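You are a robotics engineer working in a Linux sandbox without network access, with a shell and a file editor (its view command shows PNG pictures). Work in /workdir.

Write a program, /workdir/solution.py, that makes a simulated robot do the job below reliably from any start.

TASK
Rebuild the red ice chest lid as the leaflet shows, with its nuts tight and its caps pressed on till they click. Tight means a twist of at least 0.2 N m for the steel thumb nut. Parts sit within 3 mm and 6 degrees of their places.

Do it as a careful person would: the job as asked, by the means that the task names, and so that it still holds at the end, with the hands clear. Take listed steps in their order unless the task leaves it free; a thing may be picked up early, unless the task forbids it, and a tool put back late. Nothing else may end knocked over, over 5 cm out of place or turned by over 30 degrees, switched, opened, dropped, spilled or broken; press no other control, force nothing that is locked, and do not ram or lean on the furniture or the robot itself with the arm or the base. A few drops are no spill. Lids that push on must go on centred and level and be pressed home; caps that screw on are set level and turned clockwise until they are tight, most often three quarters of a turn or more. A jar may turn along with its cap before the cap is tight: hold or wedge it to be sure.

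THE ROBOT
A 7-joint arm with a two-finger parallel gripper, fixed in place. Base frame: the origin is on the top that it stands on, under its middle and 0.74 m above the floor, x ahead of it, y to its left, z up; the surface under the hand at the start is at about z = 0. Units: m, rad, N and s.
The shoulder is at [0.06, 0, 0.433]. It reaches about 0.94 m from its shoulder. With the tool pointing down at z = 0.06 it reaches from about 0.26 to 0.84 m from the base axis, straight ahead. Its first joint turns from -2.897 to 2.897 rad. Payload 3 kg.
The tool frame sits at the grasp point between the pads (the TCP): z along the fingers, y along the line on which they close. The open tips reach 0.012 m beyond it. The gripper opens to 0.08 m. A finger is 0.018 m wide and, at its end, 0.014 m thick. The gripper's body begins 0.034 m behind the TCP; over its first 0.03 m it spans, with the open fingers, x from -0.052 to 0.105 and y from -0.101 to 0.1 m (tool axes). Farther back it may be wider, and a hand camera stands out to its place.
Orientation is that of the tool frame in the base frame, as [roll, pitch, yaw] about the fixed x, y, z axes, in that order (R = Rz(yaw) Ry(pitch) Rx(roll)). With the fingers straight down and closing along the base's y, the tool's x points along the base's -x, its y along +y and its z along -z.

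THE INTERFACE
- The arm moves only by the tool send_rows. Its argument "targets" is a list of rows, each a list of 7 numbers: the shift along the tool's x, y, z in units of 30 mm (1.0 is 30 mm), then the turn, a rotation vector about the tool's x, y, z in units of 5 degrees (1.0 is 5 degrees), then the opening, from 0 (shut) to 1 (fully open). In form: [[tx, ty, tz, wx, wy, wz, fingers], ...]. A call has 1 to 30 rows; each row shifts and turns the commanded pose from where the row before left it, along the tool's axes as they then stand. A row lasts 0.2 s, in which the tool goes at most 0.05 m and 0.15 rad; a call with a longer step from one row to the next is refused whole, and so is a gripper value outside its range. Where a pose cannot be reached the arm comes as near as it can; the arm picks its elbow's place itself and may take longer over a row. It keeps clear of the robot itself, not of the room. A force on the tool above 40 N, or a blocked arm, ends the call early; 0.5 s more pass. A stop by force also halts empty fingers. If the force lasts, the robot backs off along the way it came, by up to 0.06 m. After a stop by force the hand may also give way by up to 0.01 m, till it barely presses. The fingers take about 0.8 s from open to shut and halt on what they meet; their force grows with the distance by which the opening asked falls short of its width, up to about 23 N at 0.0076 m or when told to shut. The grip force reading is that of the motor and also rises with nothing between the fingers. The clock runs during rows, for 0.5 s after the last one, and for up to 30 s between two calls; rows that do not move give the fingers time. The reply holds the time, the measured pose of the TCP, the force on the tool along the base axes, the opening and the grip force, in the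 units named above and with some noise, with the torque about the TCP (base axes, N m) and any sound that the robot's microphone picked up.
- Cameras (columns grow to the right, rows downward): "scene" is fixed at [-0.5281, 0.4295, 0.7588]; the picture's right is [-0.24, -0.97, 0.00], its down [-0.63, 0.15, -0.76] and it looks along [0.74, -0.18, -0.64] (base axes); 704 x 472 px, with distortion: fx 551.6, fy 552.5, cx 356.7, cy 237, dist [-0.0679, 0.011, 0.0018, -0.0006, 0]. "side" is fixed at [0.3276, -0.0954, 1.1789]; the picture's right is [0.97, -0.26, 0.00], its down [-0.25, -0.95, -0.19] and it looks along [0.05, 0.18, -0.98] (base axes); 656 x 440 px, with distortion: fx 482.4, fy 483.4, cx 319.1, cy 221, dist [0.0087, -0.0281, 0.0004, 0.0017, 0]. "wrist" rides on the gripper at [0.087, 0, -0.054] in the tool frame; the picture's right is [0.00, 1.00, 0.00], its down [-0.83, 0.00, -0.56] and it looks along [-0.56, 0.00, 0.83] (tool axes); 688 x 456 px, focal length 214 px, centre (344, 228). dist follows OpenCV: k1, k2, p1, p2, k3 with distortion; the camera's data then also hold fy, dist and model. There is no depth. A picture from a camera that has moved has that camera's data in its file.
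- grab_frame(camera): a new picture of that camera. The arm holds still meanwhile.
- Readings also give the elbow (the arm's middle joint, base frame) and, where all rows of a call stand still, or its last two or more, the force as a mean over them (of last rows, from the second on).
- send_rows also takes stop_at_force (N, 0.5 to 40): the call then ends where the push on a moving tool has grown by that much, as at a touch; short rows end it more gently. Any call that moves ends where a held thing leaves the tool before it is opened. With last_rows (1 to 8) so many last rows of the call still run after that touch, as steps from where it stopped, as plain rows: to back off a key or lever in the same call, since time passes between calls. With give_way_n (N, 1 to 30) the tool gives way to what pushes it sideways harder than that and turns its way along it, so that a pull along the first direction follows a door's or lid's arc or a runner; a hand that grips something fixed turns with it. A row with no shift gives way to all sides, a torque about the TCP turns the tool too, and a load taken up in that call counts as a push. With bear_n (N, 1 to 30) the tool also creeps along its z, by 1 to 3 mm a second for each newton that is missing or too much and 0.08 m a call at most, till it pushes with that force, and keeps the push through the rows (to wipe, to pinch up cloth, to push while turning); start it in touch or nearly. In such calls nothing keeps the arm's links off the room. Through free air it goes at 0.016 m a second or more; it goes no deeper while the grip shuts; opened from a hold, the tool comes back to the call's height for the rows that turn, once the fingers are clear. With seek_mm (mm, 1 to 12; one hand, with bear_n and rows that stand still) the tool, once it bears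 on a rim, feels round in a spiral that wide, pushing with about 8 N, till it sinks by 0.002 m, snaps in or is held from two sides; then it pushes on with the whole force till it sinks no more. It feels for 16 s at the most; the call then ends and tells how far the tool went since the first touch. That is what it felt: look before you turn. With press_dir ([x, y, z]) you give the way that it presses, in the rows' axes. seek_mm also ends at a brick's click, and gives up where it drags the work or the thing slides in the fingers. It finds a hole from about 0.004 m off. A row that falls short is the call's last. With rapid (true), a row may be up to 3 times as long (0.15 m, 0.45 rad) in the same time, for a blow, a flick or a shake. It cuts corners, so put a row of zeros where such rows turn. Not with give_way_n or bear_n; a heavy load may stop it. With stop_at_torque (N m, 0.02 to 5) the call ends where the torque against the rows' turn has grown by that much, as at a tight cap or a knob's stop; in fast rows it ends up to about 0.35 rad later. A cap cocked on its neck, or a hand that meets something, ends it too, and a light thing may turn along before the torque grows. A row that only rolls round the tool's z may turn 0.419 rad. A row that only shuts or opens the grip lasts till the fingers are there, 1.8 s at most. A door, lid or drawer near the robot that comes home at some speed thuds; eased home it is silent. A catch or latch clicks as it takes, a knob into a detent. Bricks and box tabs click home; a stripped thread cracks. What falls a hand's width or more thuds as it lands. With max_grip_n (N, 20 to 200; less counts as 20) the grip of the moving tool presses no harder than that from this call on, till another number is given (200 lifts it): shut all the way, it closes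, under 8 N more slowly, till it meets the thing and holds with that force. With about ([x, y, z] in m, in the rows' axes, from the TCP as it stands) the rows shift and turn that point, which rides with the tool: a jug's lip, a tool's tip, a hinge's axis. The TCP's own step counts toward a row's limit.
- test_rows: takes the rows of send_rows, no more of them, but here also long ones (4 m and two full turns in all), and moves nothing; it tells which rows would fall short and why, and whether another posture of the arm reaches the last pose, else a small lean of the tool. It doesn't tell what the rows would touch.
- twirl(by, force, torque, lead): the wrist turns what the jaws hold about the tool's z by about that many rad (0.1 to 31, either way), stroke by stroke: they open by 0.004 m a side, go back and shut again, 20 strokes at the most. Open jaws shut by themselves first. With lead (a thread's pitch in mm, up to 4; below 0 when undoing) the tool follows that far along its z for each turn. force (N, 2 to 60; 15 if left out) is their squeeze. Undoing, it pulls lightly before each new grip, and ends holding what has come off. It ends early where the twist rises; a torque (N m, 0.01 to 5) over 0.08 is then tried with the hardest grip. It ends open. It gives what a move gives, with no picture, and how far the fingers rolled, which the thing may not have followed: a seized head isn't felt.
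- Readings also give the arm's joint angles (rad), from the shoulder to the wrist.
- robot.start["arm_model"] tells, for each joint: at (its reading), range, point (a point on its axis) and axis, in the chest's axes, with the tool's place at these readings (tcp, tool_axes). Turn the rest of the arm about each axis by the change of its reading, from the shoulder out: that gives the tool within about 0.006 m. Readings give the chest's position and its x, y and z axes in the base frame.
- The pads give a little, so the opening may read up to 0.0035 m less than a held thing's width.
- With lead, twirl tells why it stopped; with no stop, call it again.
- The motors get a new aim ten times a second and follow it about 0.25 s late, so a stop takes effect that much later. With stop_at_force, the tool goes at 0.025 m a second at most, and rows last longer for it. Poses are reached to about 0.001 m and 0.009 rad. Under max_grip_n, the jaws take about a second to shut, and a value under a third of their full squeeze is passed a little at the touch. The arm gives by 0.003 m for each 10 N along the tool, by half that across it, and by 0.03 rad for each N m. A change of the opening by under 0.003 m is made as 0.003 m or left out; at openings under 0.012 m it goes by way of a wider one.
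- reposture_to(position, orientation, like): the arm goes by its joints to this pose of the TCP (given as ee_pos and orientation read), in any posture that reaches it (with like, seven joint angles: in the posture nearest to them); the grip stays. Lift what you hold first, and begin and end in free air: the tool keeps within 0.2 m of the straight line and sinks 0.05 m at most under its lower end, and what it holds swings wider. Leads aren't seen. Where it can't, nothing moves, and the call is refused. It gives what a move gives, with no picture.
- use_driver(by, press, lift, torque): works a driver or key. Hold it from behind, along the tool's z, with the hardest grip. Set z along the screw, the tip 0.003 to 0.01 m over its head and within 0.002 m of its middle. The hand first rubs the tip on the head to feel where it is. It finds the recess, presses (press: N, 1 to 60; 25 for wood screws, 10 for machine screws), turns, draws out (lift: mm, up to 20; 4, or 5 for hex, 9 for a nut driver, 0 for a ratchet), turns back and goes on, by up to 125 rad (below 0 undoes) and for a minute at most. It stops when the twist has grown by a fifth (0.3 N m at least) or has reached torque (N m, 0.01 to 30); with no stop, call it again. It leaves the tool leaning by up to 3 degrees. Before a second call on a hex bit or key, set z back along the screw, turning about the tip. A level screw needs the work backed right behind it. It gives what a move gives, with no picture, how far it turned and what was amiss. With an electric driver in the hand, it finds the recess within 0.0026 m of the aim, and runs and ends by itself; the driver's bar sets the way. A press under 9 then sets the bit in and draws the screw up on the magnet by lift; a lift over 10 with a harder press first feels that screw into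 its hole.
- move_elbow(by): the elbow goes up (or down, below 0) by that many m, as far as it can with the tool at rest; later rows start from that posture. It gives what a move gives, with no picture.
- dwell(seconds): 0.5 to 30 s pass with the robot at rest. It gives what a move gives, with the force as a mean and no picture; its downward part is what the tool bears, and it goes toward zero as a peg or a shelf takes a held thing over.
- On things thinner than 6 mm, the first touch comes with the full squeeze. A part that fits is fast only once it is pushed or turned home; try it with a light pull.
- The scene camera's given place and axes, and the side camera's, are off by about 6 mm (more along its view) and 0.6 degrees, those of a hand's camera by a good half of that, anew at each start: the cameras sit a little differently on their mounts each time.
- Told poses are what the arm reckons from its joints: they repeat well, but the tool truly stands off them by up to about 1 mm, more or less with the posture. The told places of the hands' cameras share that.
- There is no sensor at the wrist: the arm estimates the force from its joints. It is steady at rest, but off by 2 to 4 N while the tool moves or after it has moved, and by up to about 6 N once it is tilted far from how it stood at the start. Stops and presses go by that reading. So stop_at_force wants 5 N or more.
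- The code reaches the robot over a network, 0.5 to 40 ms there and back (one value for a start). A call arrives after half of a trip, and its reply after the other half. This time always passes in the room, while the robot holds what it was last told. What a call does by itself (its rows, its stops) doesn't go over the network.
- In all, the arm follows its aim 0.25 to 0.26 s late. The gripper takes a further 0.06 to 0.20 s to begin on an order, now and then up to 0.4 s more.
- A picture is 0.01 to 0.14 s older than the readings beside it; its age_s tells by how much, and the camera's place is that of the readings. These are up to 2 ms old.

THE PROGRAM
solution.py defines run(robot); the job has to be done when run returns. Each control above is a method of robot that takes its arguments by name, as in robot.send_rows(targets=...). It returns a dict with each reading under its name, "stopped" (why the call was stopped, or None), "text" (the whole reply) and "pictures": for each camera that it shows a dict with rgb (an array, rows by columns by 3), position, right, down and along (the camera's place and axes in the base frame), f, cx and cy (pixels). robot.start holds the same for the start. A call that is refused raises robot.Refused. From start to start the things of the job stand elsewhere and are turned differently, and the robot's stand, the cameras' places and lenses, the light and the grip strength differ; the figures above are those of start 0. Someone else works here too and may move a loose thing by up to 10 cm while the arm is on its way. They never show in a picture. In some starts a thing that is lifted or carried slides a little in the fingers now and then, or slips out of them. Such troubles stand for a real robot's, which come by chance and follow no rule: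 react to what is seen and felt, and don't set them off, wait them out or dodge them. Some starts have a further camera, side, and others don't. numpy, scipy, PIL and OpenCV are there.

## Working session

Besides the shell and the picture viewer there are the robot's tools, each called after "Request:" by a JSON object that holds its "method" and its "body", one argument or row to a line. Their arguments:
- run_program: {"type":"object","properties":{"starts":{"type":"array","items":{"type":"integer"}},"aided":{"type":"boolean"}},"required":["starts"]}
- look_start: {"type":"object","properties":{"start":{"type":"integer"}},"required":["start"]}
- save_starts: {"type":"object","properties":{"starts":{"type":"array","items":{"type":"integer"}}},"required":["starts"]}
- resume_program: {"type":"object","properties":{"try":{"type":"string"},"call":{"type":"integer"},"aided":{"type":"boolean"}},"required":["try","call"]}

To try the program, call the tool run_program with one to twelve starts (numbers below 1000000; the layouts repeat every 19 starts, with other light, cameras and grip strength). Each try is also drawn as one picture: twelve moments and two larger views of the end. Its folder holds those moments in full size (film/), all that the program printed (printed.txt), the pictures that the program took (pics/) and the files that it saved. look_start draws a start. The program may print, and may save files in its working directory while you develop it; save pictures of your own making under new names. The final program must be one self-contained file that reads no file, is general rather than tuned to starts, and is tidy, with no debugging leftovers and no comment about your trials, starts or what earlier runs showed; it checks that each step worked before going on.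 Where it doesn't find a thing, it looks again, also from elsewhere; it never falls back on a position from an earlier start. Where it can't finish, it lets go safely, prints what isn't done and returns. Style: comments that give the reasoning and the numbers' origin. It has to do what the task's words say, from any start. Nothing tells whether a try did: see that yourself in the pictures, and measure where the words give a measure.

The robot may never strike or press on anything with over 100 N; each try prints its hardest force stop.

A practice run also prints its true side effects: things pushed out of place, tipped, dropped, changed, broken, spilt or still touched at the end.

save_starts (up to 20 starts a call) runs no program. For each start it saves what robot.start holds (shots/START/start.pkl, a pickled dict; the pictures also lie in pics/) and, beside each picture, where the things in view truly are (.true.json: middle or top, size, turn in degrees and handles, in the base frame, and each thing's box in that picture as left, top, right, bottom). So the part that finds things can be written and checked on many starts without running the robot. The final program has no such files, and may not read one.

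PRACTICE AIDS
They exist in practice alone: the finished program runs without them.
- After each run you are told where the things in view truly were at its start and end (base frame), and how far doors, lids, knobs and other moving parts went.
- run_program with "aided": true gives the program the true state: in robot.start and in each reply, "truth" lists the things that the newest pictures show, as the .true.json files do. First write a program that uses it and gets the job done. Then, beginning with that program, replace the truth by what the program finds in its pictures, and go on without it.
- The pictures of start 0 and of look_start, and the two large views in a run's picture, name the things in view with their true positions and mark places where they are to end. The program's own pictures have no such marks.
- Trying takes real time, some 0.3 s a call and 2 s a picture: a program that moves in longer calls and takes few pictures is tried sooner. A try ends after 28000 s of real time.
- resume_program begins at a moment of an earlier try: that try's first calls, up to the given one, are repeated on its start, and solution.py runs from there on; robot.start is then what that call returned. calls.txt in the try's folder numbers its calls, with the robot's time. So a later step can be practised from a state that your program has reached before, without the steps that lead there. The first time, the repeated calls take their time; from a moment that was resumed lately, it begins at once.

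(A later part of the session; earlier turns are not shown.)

Request:
{"method": "run_program", "body": {
  "starts": [58,64],
  "aided": true
}}

```text
start 58: the program crashed; ended at 342 s after 210 calls; force stops 0; side effects: none; picture: runs/020_start58/film.png
truly, at the start (base frame, m): long foam block middle [0.297, -0.432, 0.015], turned 104.0 degrees; short foam block middle [0.562, -0.426, 0.015], turned 52.0 degrees; short foam block middle [0.089, -0.339, 0.015], turned 168.0 degrees; long foam block middle [0.44, -0.455, 0.015], turned -100.0 degrees; lid liner middle [0.665, -0.207, 0.016], turned -82.0 degrees; hinge leaf middle [0.168, -0.351, 0.006], turned -118.0 degrees; hinge leaf middle [0.202, -0.432, 0.006], turned -23.0 degrees; latch catch middle [0.123, -0.461, 0.008], turned 94.0 degrees; steel thumb nut middle [0.024, -0.517, 0.009], turned -73.0 degrees; steel thumb nut middle [0.153, -0.176, 0.009], turned 125.0 degrees; steel thumb nut middle [0.172, -0.065, 0.009], turned 107.0 degrees; press cap middle [0.239, -0.001, 0.009], turned -6.0 degrees; press cap middle [0.238, -0.115, 0.009], turned -51.0 degrees; press cap middle [0.139, -0.251, 0.009], turned -85.0 degrees; press cap middle [-0.037, -0.28, 0.009], turned -124.0 degrees; lid shell middle [0.39, -0.26, 0.022], turned 180.0 degrees
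truly, at the end (base frame, m): long foam block middle [0.479, -0.261, 0.023], turned 179.0 degrees; short foam block middle [0.361, -0.26, 0.023], turned 0.0 degrees; short foam block middle [0.42, -0.261, 0.023], turned 179.0 degrees; long foam block middle [0.435, -0.484, 0.015], turned -91.0 degrees; lid liner middle [0.665, -0.207, 0.016], turned -82.0 degrees; hinge leaf middle [0.168, -0.351, 0.006], turned -118.0 degrees; hinge leaf middle [0.202, -0.432, 0.006], turned -23.0 degrees; latch catch middle [0.123, -0.461, 0.008], turned 94.0 degrees; steel thumb nut middle [0.024, -0.517, 0.009], turned -73.0 degrees; steel thumb nut middle [0.153, -0.176, 0.009], turned 125.0 degrees; steel thumb nut middle [0.172, -0.065, 0.009], turned 107.0 degrees; press cap middle [0.239, -0.001, 0.009], turned -6.0 degrees; press cap middle [0.238, -0.115, 0.009], turned -51.0 degrees; press cap middle [0.139, -0.251, 0.009], turned -85.0 degrees; press cap middle [-0.037, -0.28, 0.009], turned -124.0 degrees; lid shell middle [0.39, -0.261, 0.022], turned 180.0 degrees
in
no long foam can be reached; trying again
no long foam can be reached; trying again
no long foam can be reached; trying again
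no long foam can be reached; trying again
no long foam can be reached; trying again
no long foam can be reached; trying again
no long foam can be reached; trying again
no long foam can be reached; trying again
no long foam can be reached; trying again
Traceback (most recent call last):
  File "solution.py", line 2182, in run
    job.rebuild()
    ~~~~~~~~~~~^^
  File "solution.py", line 2157, in rebuild
    self.mount(seat)
    ~~~~~~~~~~^^^^^^
  File "solution.py", line 2243, in mount
    _mount(self, seat)
    ~~~~~~^^^^^^^^^^^^
  File "solution.py", line 2141, in mount
    self.persist(seat, lambda: self.install(seat, self.fetch(seat)))
    ~~~~~~~~~~~~^^^^^^^^^^^^^^^^^^^^^^^^^^^^^^^^^^^^^^^^^^^^^^^^^^^^
  File "solution.py", line 2138, in persist
    raise trouble
  File "solution.py", line 2134, in persist
    return step()
  File "solution.py", line 2141, in <lambda>
    self.persist(seat, lambda: self.install(seat, self.fetch(seat)))
                                                  ~~~~~~~~~~^^^^^^
  File "solution.py", line 1929, in fetch
    hands.take(lambda: self.plan_fetch(seat, onward))
    ~~~~~~~~~~^^^^^^^^^^^^^^^^^^^^^^^^^^^^^^^^^^^^^^^
  File "solution.py", line 1690, in take
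    reach = plan()
  File "solution.py", line 1929, in <lambda>
    hands.take(lambda: self.plan_fetch(seat, onward))
                       ~~~~~~~~~~~~~~~^^^^^^^^^^^^^^
  File "solution.py", line 1921, in plan_fetch
    raise Missing(f"no {seat.kind} can be reached", parts[0].pose)
<run_path>.Missing: no long foam can be reached

During handling of the above exception, another exception occurred:

Traceback (most recent call last):
  File "solution.py", line 2249, in run
    _run(robot)
    ~~~~^^^^^^^
  File "solution.py", line 2184, in run
    print(f"Stopped, because {trouble}. Not done: {', '.join(job.undone()) or 'the last check'}.")
                                                             ~~~~~~~~~~^^
  File "solution.py", line 2176, in undone
    return left + ["the lid back in its nest"] * away
                  ~~~~~~~~~~~~~~~~~~~~~~~~~~~~~^~~~~~
TypeError: can't multiply sequence by non-int of type 'numpy.bool'

start 64: the program crashed; ended at 894 s after 553 calls; force stops 0; side effects: relid base on the floor; relid foam0 on the floor; relid foam1 on the floor; relid foam2 on the floor; relid foam3 on the floor; relid hinge0 on the floor; picture: runs/020_start64/film.png
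truly, at the start (base frame, m): long foam block middle [0.429, -0.098, 0.015], turned -88.0 degrees; short foam block middle [0.43, 0.183, 0.015], turned 94.0 degrees; short foam block middle [0.417, -0.174, 0.015], turned 147.0 degrees; long foam block middle [0.422, 0.036, 0.015], turned -103.0 degrees; lid liner middle [0.223, 0.264, 0.016], turned -10.0 degrees; hinge leaf middle [0.169, -0.215, 0.006], turned 123.0 degrees; hinge leaf middle [0.311, -0.405, 0.006], turned -64.0 degrees; latch catch middle [0.521, -0.285, 0.008], turned -37.0 degrees; steel thumb nut middle [0.192, -0.42, 0.009], turned 42.0 degrees; steel thumb nut middle [0.186, -0.337, 0.009], turned 124.0 degrees; steel thumb nut middle [0.386, -0.379, 0.009], turned 69.0 degrees; press cap middle [0.251, -0.19, 0.009], turned 177.0 degrees; press cap middle [0.206, -0.278, 0.009], turned -97.0 degrees; press cap middle [0.286, -0.327, 0.009], turned -63.0 degrees; press cap middle [-0.011, -0.143, 0.009], turned -1.0 degrees; lid shell middle [0.26, -0.01, 0.022], turned -90.0 degrees
truly, at the end (base frame, m): long foam block middle [-0.104, -0.513, -0.719], turned -28.0 degrees; short foam block middle [-0.246, -0.372, -0.725], turned -77.0 degrees; short foam block middle [-0.406, -0.297, -0.725], turned 51.0 degrees; long foam block middle [-0.471, -0.296, -0.725], turned 4.0 degrees; lid liner middle [0.223, 0.264, 0.016], turned -10.0 degrees; hinge leaf middle [-0.313, -0.463, -0.734], turned 69.0 degrees; hinge leaf middle [-0.616, -0.122, -0.708], turned 129.0 degrees; latch catch middle [-0.287, -0.298, -0.735], turned 166.0 degrees; steel thumb nut middle [0.083, -0.402, 0.009], turned -9.0 degrees; steel thumb nut middle [0.082, -0.362, 0.236], turned 15.0 degrees; steel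 thumb nut middle [-0.61, -0.116, -0.697], turned 132.0 degrees; press cap middle [0.251, -0.19, 0.009], turned 177.0 degrees; press cap middle [0.206, -0.278, 0.009], turned -97.0 degrees; press cap middle [0.286, -0.327, 0.009], turned -63.0 degrees; press cap middle [-0.011, -0.143, 0.009], turned -1.0 degrees
the nut came off its stud; trying again
the shell was not found again; trying again
the shell was not found again; trying again
the shell was not found again; trying again
the shell was not found again; trying again
the arm was stopped on its way: the held thing left the tool; the commanded pose is now the measured one; trying again
the shell was not found again; trying again
the shell was not found again; trying again
the shell was not found again; trying again
the shell was not found again; trying again
Traceback (most recent call last):
  File "solution.py", line 2182, in run
    job.rebuild()
    ~~~~~~~~~~~^^
  File "solution.py", line 2157, in rebuild
    self.mount(seat)
    ~~~~~~~~~~^^^^^^
  File "solution.py", line 2243, in mount
    _mount(self, seat)
    ~~~~~~^^^^^^^^^^^^
  File "solution.py", line 2141, in mount
    self.persist(seat, lambda: self.install(seat, self.fetch(seat)))
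    ~~~~~~~~~~~~^^^^^^^^^^^^^^^^^^^^^^^^^^^^^^^^^^^^^^^^^^^^^^^^^^^^
  File "solution.py", line 2138, in persist
    raise trouble
  File "solution.py", line 2134, in persist
    return step()
  File "solution.py", line 2141, in <lambda>
    self.persist(seat, lambda: self.install(seat, self.fetch(seat)))
                               ~~~~~~~~~~~~^^^^^^^^^^^^^^^^^^^^^^^^
  File "solution.py", line 2076, in install
    goal, change = self.line_up(seat, way)
                   ~~~~~~~~~~~~^^^^^^^^^^^
  File "solution.py", line 1950, in line_up
    self.eyes.follow_shell()
    ~~~~~~~~~~~~~~~~~~~~~~^^
  File "solution.py", line 1386, in follow_shell
    raise Trouble("the shell was not found again")
<run_path>.Trouble: the shell was not found again

During handling of the above exception, another exception occurred:

Traceback (most recent call last):
  File "solution.py", line 2249, in run
    _run(robot)
    ~~~~^^^^^^^
  File "solution.py", line 2184, in run
    print(f"Stopped, because {trouble}. Not done: {', '.join(job.undone()) or 'the last check'}.")
                                                             ~~~~~~~~~~^^
  File "solution.py", line 2176, in undone
    return left + ["the lid back in its nest"] * away
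                  ~~~~~~~~~~~~~~~~~~~~~~~~~~~~~^~~~~~
TypeError: can't multiply sequence by non-int of type 'numpy.bool'
```

View /workdir/runs/020_start64/film.png

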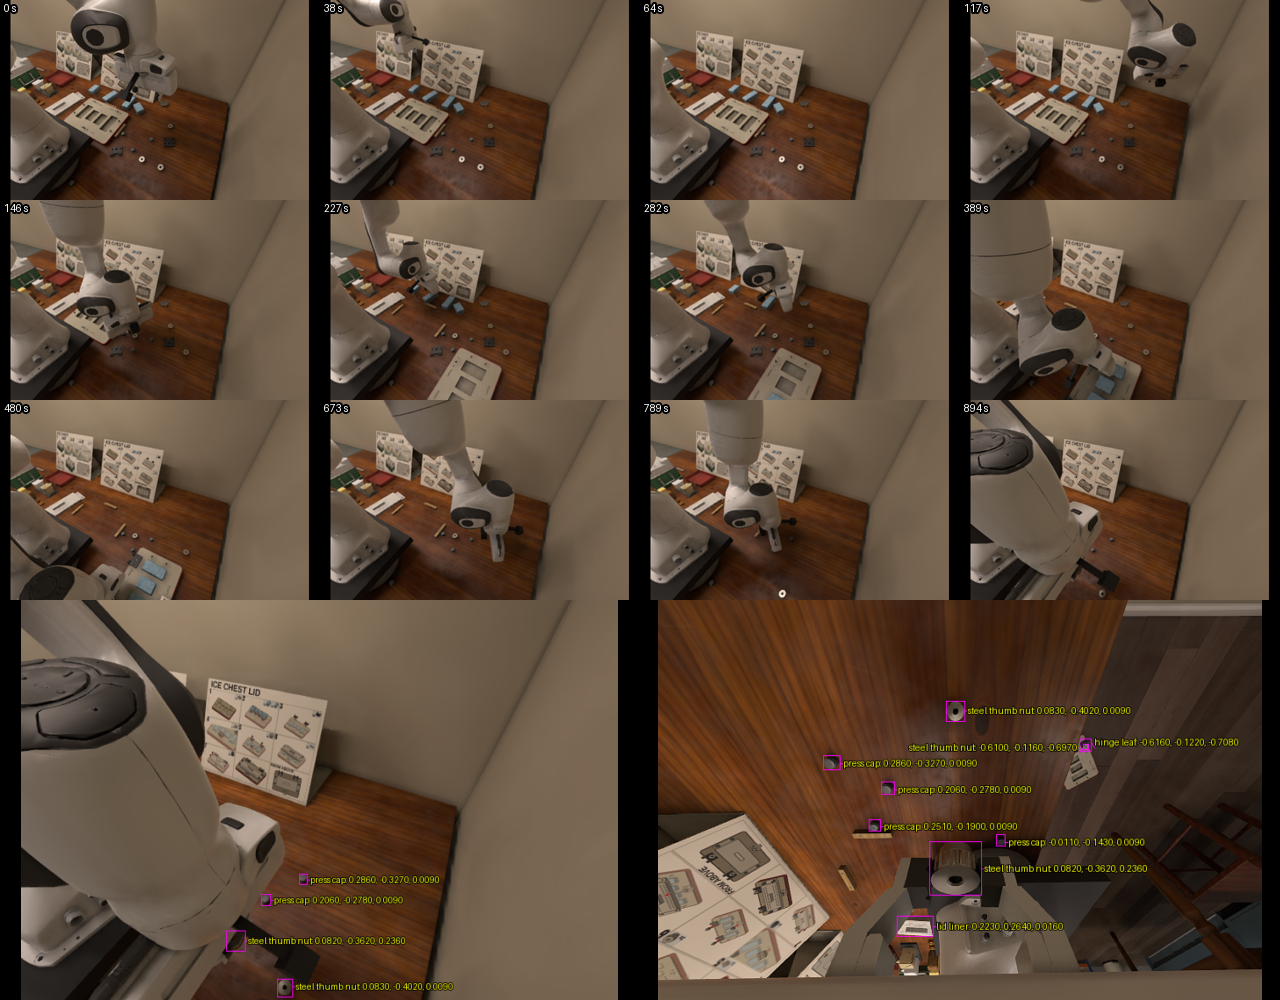

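```bash
cd /workdir; grep -n "#" runs/020_start64/log.txt | cut -c1-260 | grep -v hardship | head -150
```

```text
3:# study 1.0 286
6:# study 0.94 267
10:# study 1.0 241
14:# study 0.99 233
17:# study 0.99 240
57:# survey 15 [('liner', [0.223, 0.264], 0.84), ('long foam', [0.429, -0.099], 0.85), ('long foam', [0.424, 0.035], 0.81), ('short foam', [0.429, 0.183], 0.8), ('short foam', [0.417, -0.175], 0.79), ('hinge', [0.306, -0.41], 0.73), ('hinge', [0.177, -0.21], 0
65:# site [ 0.39 -0.17] 90.0 2.911605349808304 2
84:# inspect [('nut', 0.77, 75), ('cap', 0.33, 17)] [ 0.44 -0.04  0.  ]
102:# inspect [('nut', 0.68, 67), ('cap', 0.31, 16)] [-0.    0.93  0.  ]
117:# ===== shell cpu 37
122:# shell 0.91 243 [-0.32  0.34 -0.03  0.09] [0.06 0.08 0.08 0.78]
138:# down [ 0.7  -0.88  7.2 ]
143:# down [ 0.4  -0.38  7.1 ]
146:# down [ 0.6  -2.98  7.  ]
149:# down [-5.3  -2.28  6.8 ]
156:# pressed [-0.3   0.67  0.1 ]
164:# follow 0.79 439 [-4.56 -2.61] -0.22067469423629812
165:# TRUTH lid shell [-4.98 -2.63 22.  ] 0.0 0 [0.0, 0.043]
166:# ===== long foam cpu 40
171:# inspect [('long foam', 0.91, 87), ('short foam', 0.71, 55)] [-0.83 -0.15  0.  ]
175:# last look 0.52 39 [ 0.03 -0.24  0.  ]
186:# shell 0.99 180 [-0.33 -0.55  0.   -0.46] [0.11 0.08 0.09 0.87]
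191:# down [ 0.01 -0.65  0.3 ]
192:# down [ 0.01 -0.65  0.3 ]
193:# down [ 0.01 -0.65  0.3 ]
194:# down [ 0.01 -0.65  0.3 ]
201:# pressed [-0.2  -0.35 -0.8 ]
206:# verify long foam 0.92 68 [-0.18  0.65] -0.22393699569789205
207:# TRUTH long foam block [ 0.07  0.25 15.  ] 180.0 0 [0.008, 0.038]
208:# ===== short foam cpu 42
213:# inspect [('short foam', 0.86, 67), ('long foam', 0.62, 60)] [0.81 0.8  0.  ]
217:# last look 0.71 41 [0.31 0.61 0.  ]
228:# shell 0.99 186 [-0.32 -0.61  0.41 -0.38] [0.09 0.06 0.08 0.71]
233:# down [ 0.2  -0.31  0.2 ]
234:# down [ 0.2  -0.31  0.2 ]
235:# down [ 0.2  -0.31  0.2 ]
236:# down [ 0.2  -0.31  0.2 ]
243:# pressed [-0.2  -0.34 -0.8 ]
248:# verify short foam 0.89 50 [-0.01 -0.14] -0.4553495991480952
249:# TRUTH short foam block [ 0.08 -0.26 15.  ] 0.0 0 [0.008, 0.038]
250:# ===== short foam cpu 44
255:# inspect [('short foam', 0.85, 66), ('long foam', 0.55, 53)] [ 2.3  -0.84  0.  ]
259:# last look 0.67 39 [ 0.22 -0.06  0.  ]
270:# shell 0.98 145 [-0.34 -0.24 -0.11 -0.24] [0.1  0.06 0.1  0.76]
275:# down [ 0.42 -0.06  0.6 ]
276:# down [ 0.42 -0.06  0.6 ]
277:# down [ 0.42 -0.06  0.6 ]
278:# down [ 0.42 -0.06  0.6 ]
285:# pressed [-0.38 -0.42 -0.9 ]
290:# verify short foam 0.95 53 [0.18 1.5 ] 0.31264039797088644
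291:# TRUTH short foam block [ 0.07  1.24 15.  ] 0.0 0 [0.008, 0.038]
292:# ===== long foam cpu 46
297:# inspect [('long foam', 0.88, 84), ('short foam', 0.81, 63)] [ 0.26 -0.01  0.  ]
301:# last look 0.59 44 [ 0.26 -0.13  0.  ]
308:# shell 0.99 96 [-0.36  0.01 -0.07  0.07] [0.14 0.08 0.14 1.1 ]
313:# down [ 0.23 -0.6   0.3 ]
314:# down [ 0.23 -0.6   0.3 ]
315:# down [ 0.23 -0.6   0.3 ]
316:# down [ 0.23 -0.6   0.3 ]
323:# pressed [ 0.33 -0.13 -0.7 ]
328:# verify long foam 0.92 68 [0.17 0.25] -0.48054394531438993
329:# TRUTH long foam block [ 0.07  0.73 15.  ] 180.0 0 [0.008, 0.038]
330:# ===== hinge cpu 47
334:# inspect [('hinge', 0.87, 180), ('hinge', 0.44, 90), ('latch', 0.32, 60), ('latch', 0.48, 88)] [-2.17  1.33  0.  ]
338:# last look 0.68 121 [-0.01  0.16  0.  ]
347:# shell 0.98 98 [-0.95 -0.16  0.22 -0.24] [0.3  0.21 0.16 1.45]
352:# down [-0.03 -0.42  0.  ]
353:# down [-0.03 -0.42  0.  ]
354:# down [-0.03 -0.42  0.  ]
355:# down [-0.03 -0.42  0.  ]
362:# pressed [-0.62 -0.15 -0.  ]
367:# verify hinge 0.72 151 [-0.96 -1.38] -0.029983772155645363
368:# TRUTH hinge leaf [-1.13  7.28  6.  ] 0.0 0 [0.026, 0.038]
369:# ===== hinge cpu 49
373:# inspect [('hinge', 0.96, 194), ('hinge', 0.52, 104), ('latch', 0.37, 71), ('latch', 0.5, 95)] [0.66 0.16 0.  ]
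377:# last look 0.88 166 [-0.21  0.16  0.  ]
385:# shell 0.98 56 [-0.36 -0.5  -0.04 -0.31] [0.62 0.21 0.17 2.62]
390:# down [-0.19 -0.55 -0.1 ]
391:# down [-0.19 -0.55 -0.1 ]
392:# down [-0.19 -0.55 -0.1 ]
393:# down [-0.19 -0.55 -0.1 ]
400:# pressed [-0.3  -0.29 -0.  ]
405:# verify hinge 0.75 150 [1.68 2.01] 0.3491567753438381
406:# TRUTH hinge leaf [ 0.84 11.71  6.  ] 0.0 0 [0.026, 0.038]
407:# ===== latch cpu 51
411:# inspect [('latch', 0.8, 148), ('hinge', 0.35, 69), ('hinge', 0.47, 99), ('latch', 0.36, 68)] [0.31 0.84 0.  ]
415:# last look 0.73 126 [-0.32 -0.    0.  ]
422:# shell 0.82 89 [ 3.68 -0.55 -0.21 -1.07] [0.19 0.15 0.13 1.55]
427:# down [ 0.12 -0.09  4.5 ]
432:# down [-0.28 -0.39 -0.1 ]
433:# down [-0.28 -0.39 -0.1 ]
434:# down [-0.28 -0.39 -0.1 ]
441:# pressed [ 0.04 -0.35  0.1 ]
446:# verify latch 0.8 147 [ 4.8 -1.5] -0.3285129289182443
451:# follow 0.89 178 [ 2.86 -0.55] 0.19424228788062137
452:# verify latch 0.67 230 [ 1.35 -0.4 ] -0.4263458107356284
453:# TRUTH latch catch [  0.15 -11.43   8.  ] 0.0 0 [0.026, 0.041]
454:# ===== nut cpu 52
458:# inspect [('nut', 0.74, 71), ('cap', 0.29, 15)] [ 1.65 -0.41  0.  ]
467:# shell 0.97 78 [-0.7   0.14  0.16 -2.18] [0.24 0.28 0.16 2.52]
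472:# down [0.13 0.4  0.7 ]
473:# down [0.13 0.4  0.7 ]
474:# down [0.13 0.4  0.7 ]
475:# down [0.13 0.4  0.7 ]
478:# room -180.00000000000003 110.00000000000003
534:##  the nut came off its stud; trying again
546:# search [-0.   -0.32  0.06] 3 []
550:# inspect [('nut', 0.8, 78)] [ 1.4  -1.18  0.  ]
559:# shell 0.25 19 [ 2.22 -1.09 -0.12 -3.71] [0.55 0.87 0.47 5.18]
568:# follow 0.23 47 [3.07 0.27] 0.5569349288862291
569:# follow 0.24 40 [-10.26 -14.88] -0.35510161843950405
576:# follow 0.16 61 [-56.18  -7.34] -1.015780782699888
577:# follow 0.21 67 [132.9   -9.69] -0.10066617718062346
578:# follow 0.37 118 [-135.55   -7.52] -0.001975129534090329
579:##  the shell was not found again; trying again
592:# inspect [('nut', 0.81, 79)] [ 1.09 -0.62  0.  ]
601:# shell 0.16 8 [ 2.84  0.38  0.01 15.98] [ 0.8   1.65  0.38 11.28]
610:# follow 0.23 47 [ 3.09 -0.23] 0.6682763675557347
611:# follow 0.28 48 [-10.35 -15.44] -0.3604731650248016
618:# follow 0.15 56 [-56.    -9.54] 0.005806645152281763
619:# follow 0.24 78 [132.33  -8.63] 0.9763947866420271
620:# follow 0.3 97 [-135.63  -10.67] 0.011900122450444873
621:##  the shell was not found again; trying again
636:# inspect [('nut', 0.84, 82)] [0.66 0.72 0.  ]
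645:# shell 0.15 8 [ 3.04 -0.16  0.11 10.21] [ 0.93  1.55  0.38 11.01]
654:# follow 0.22 45 [ 3.33 -0.54] 0.7763682911924834
655:# follow 0.28 47 [-10.26 -15.58] -0.34429173135709945
662:# follow 0.17 63 [-55.23 -11.24] 0.16193150340712903
663:# follow 0.2 67 [132.82 -11.09] -0.43071794760255516
664:# follow 0.33 104 [-135.45   -9.7 ] 0.039234614560864606
665:##  the shell was not found again; trying again
678:# inspect [('nut', 0.85, 82)] [1.   0.11 0.  ]
687:# shell 0.18 9 [ 3.41  0.38  0.09 12.88] [ 0.74  1.72  0.37 10.7 ]
696:# follow 0.22 46 [3.31 0.87] 0.46432916876948066
697:# follow 0.3 51 [-10.46 -15.93] -0.4577311533132203
704:# follow 0.16 62 [-56.22 -11.55] -0.456954935463953
705:# follow 0.24 80 [132.81 -12.64] -0.2521331776121997
706:# follow 0.35 112 [-135.52  -10.92] 0.038577795638445087
707:##  the shell was not found again; trying again
720:# inspect [('nut', 0.83, 81)] [0.73 0.94 0.  ]
729:# shell 0.18 9 [2.84 0.2  0.03 5.72] [ 0.79  1.25  0.41 10.21]
738:# follow 0.23 47 [ 3.48 -0.41] 0.8721536995663318
739:# follow 0.31 52 [-10.76 -12.51] -0.16428969256020057
745:##  the arm was stopped on its way: the held thing left the tool; the commanded pose is now the measured one; trying again
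753:# search [ 0.08 -0.4   0.23] 3 []
757:# inspect [('nut', 0.72, 71)] [ 0.7 -0.3  0. ]
766:# shell 0.14 7 [ -1.97  -0.89   0.1  -10.56] [ 1.51  1.    0.46 10.38]
775:# follow 0.2 41 [3.19 0.88] 0.5623694054936343
776:# follow 0.27 45 [-11.08 -17.84] -0.28289272298661855
783:# follow 0.13 49 [-56.96  -9.42] 0.16793669345710904
```

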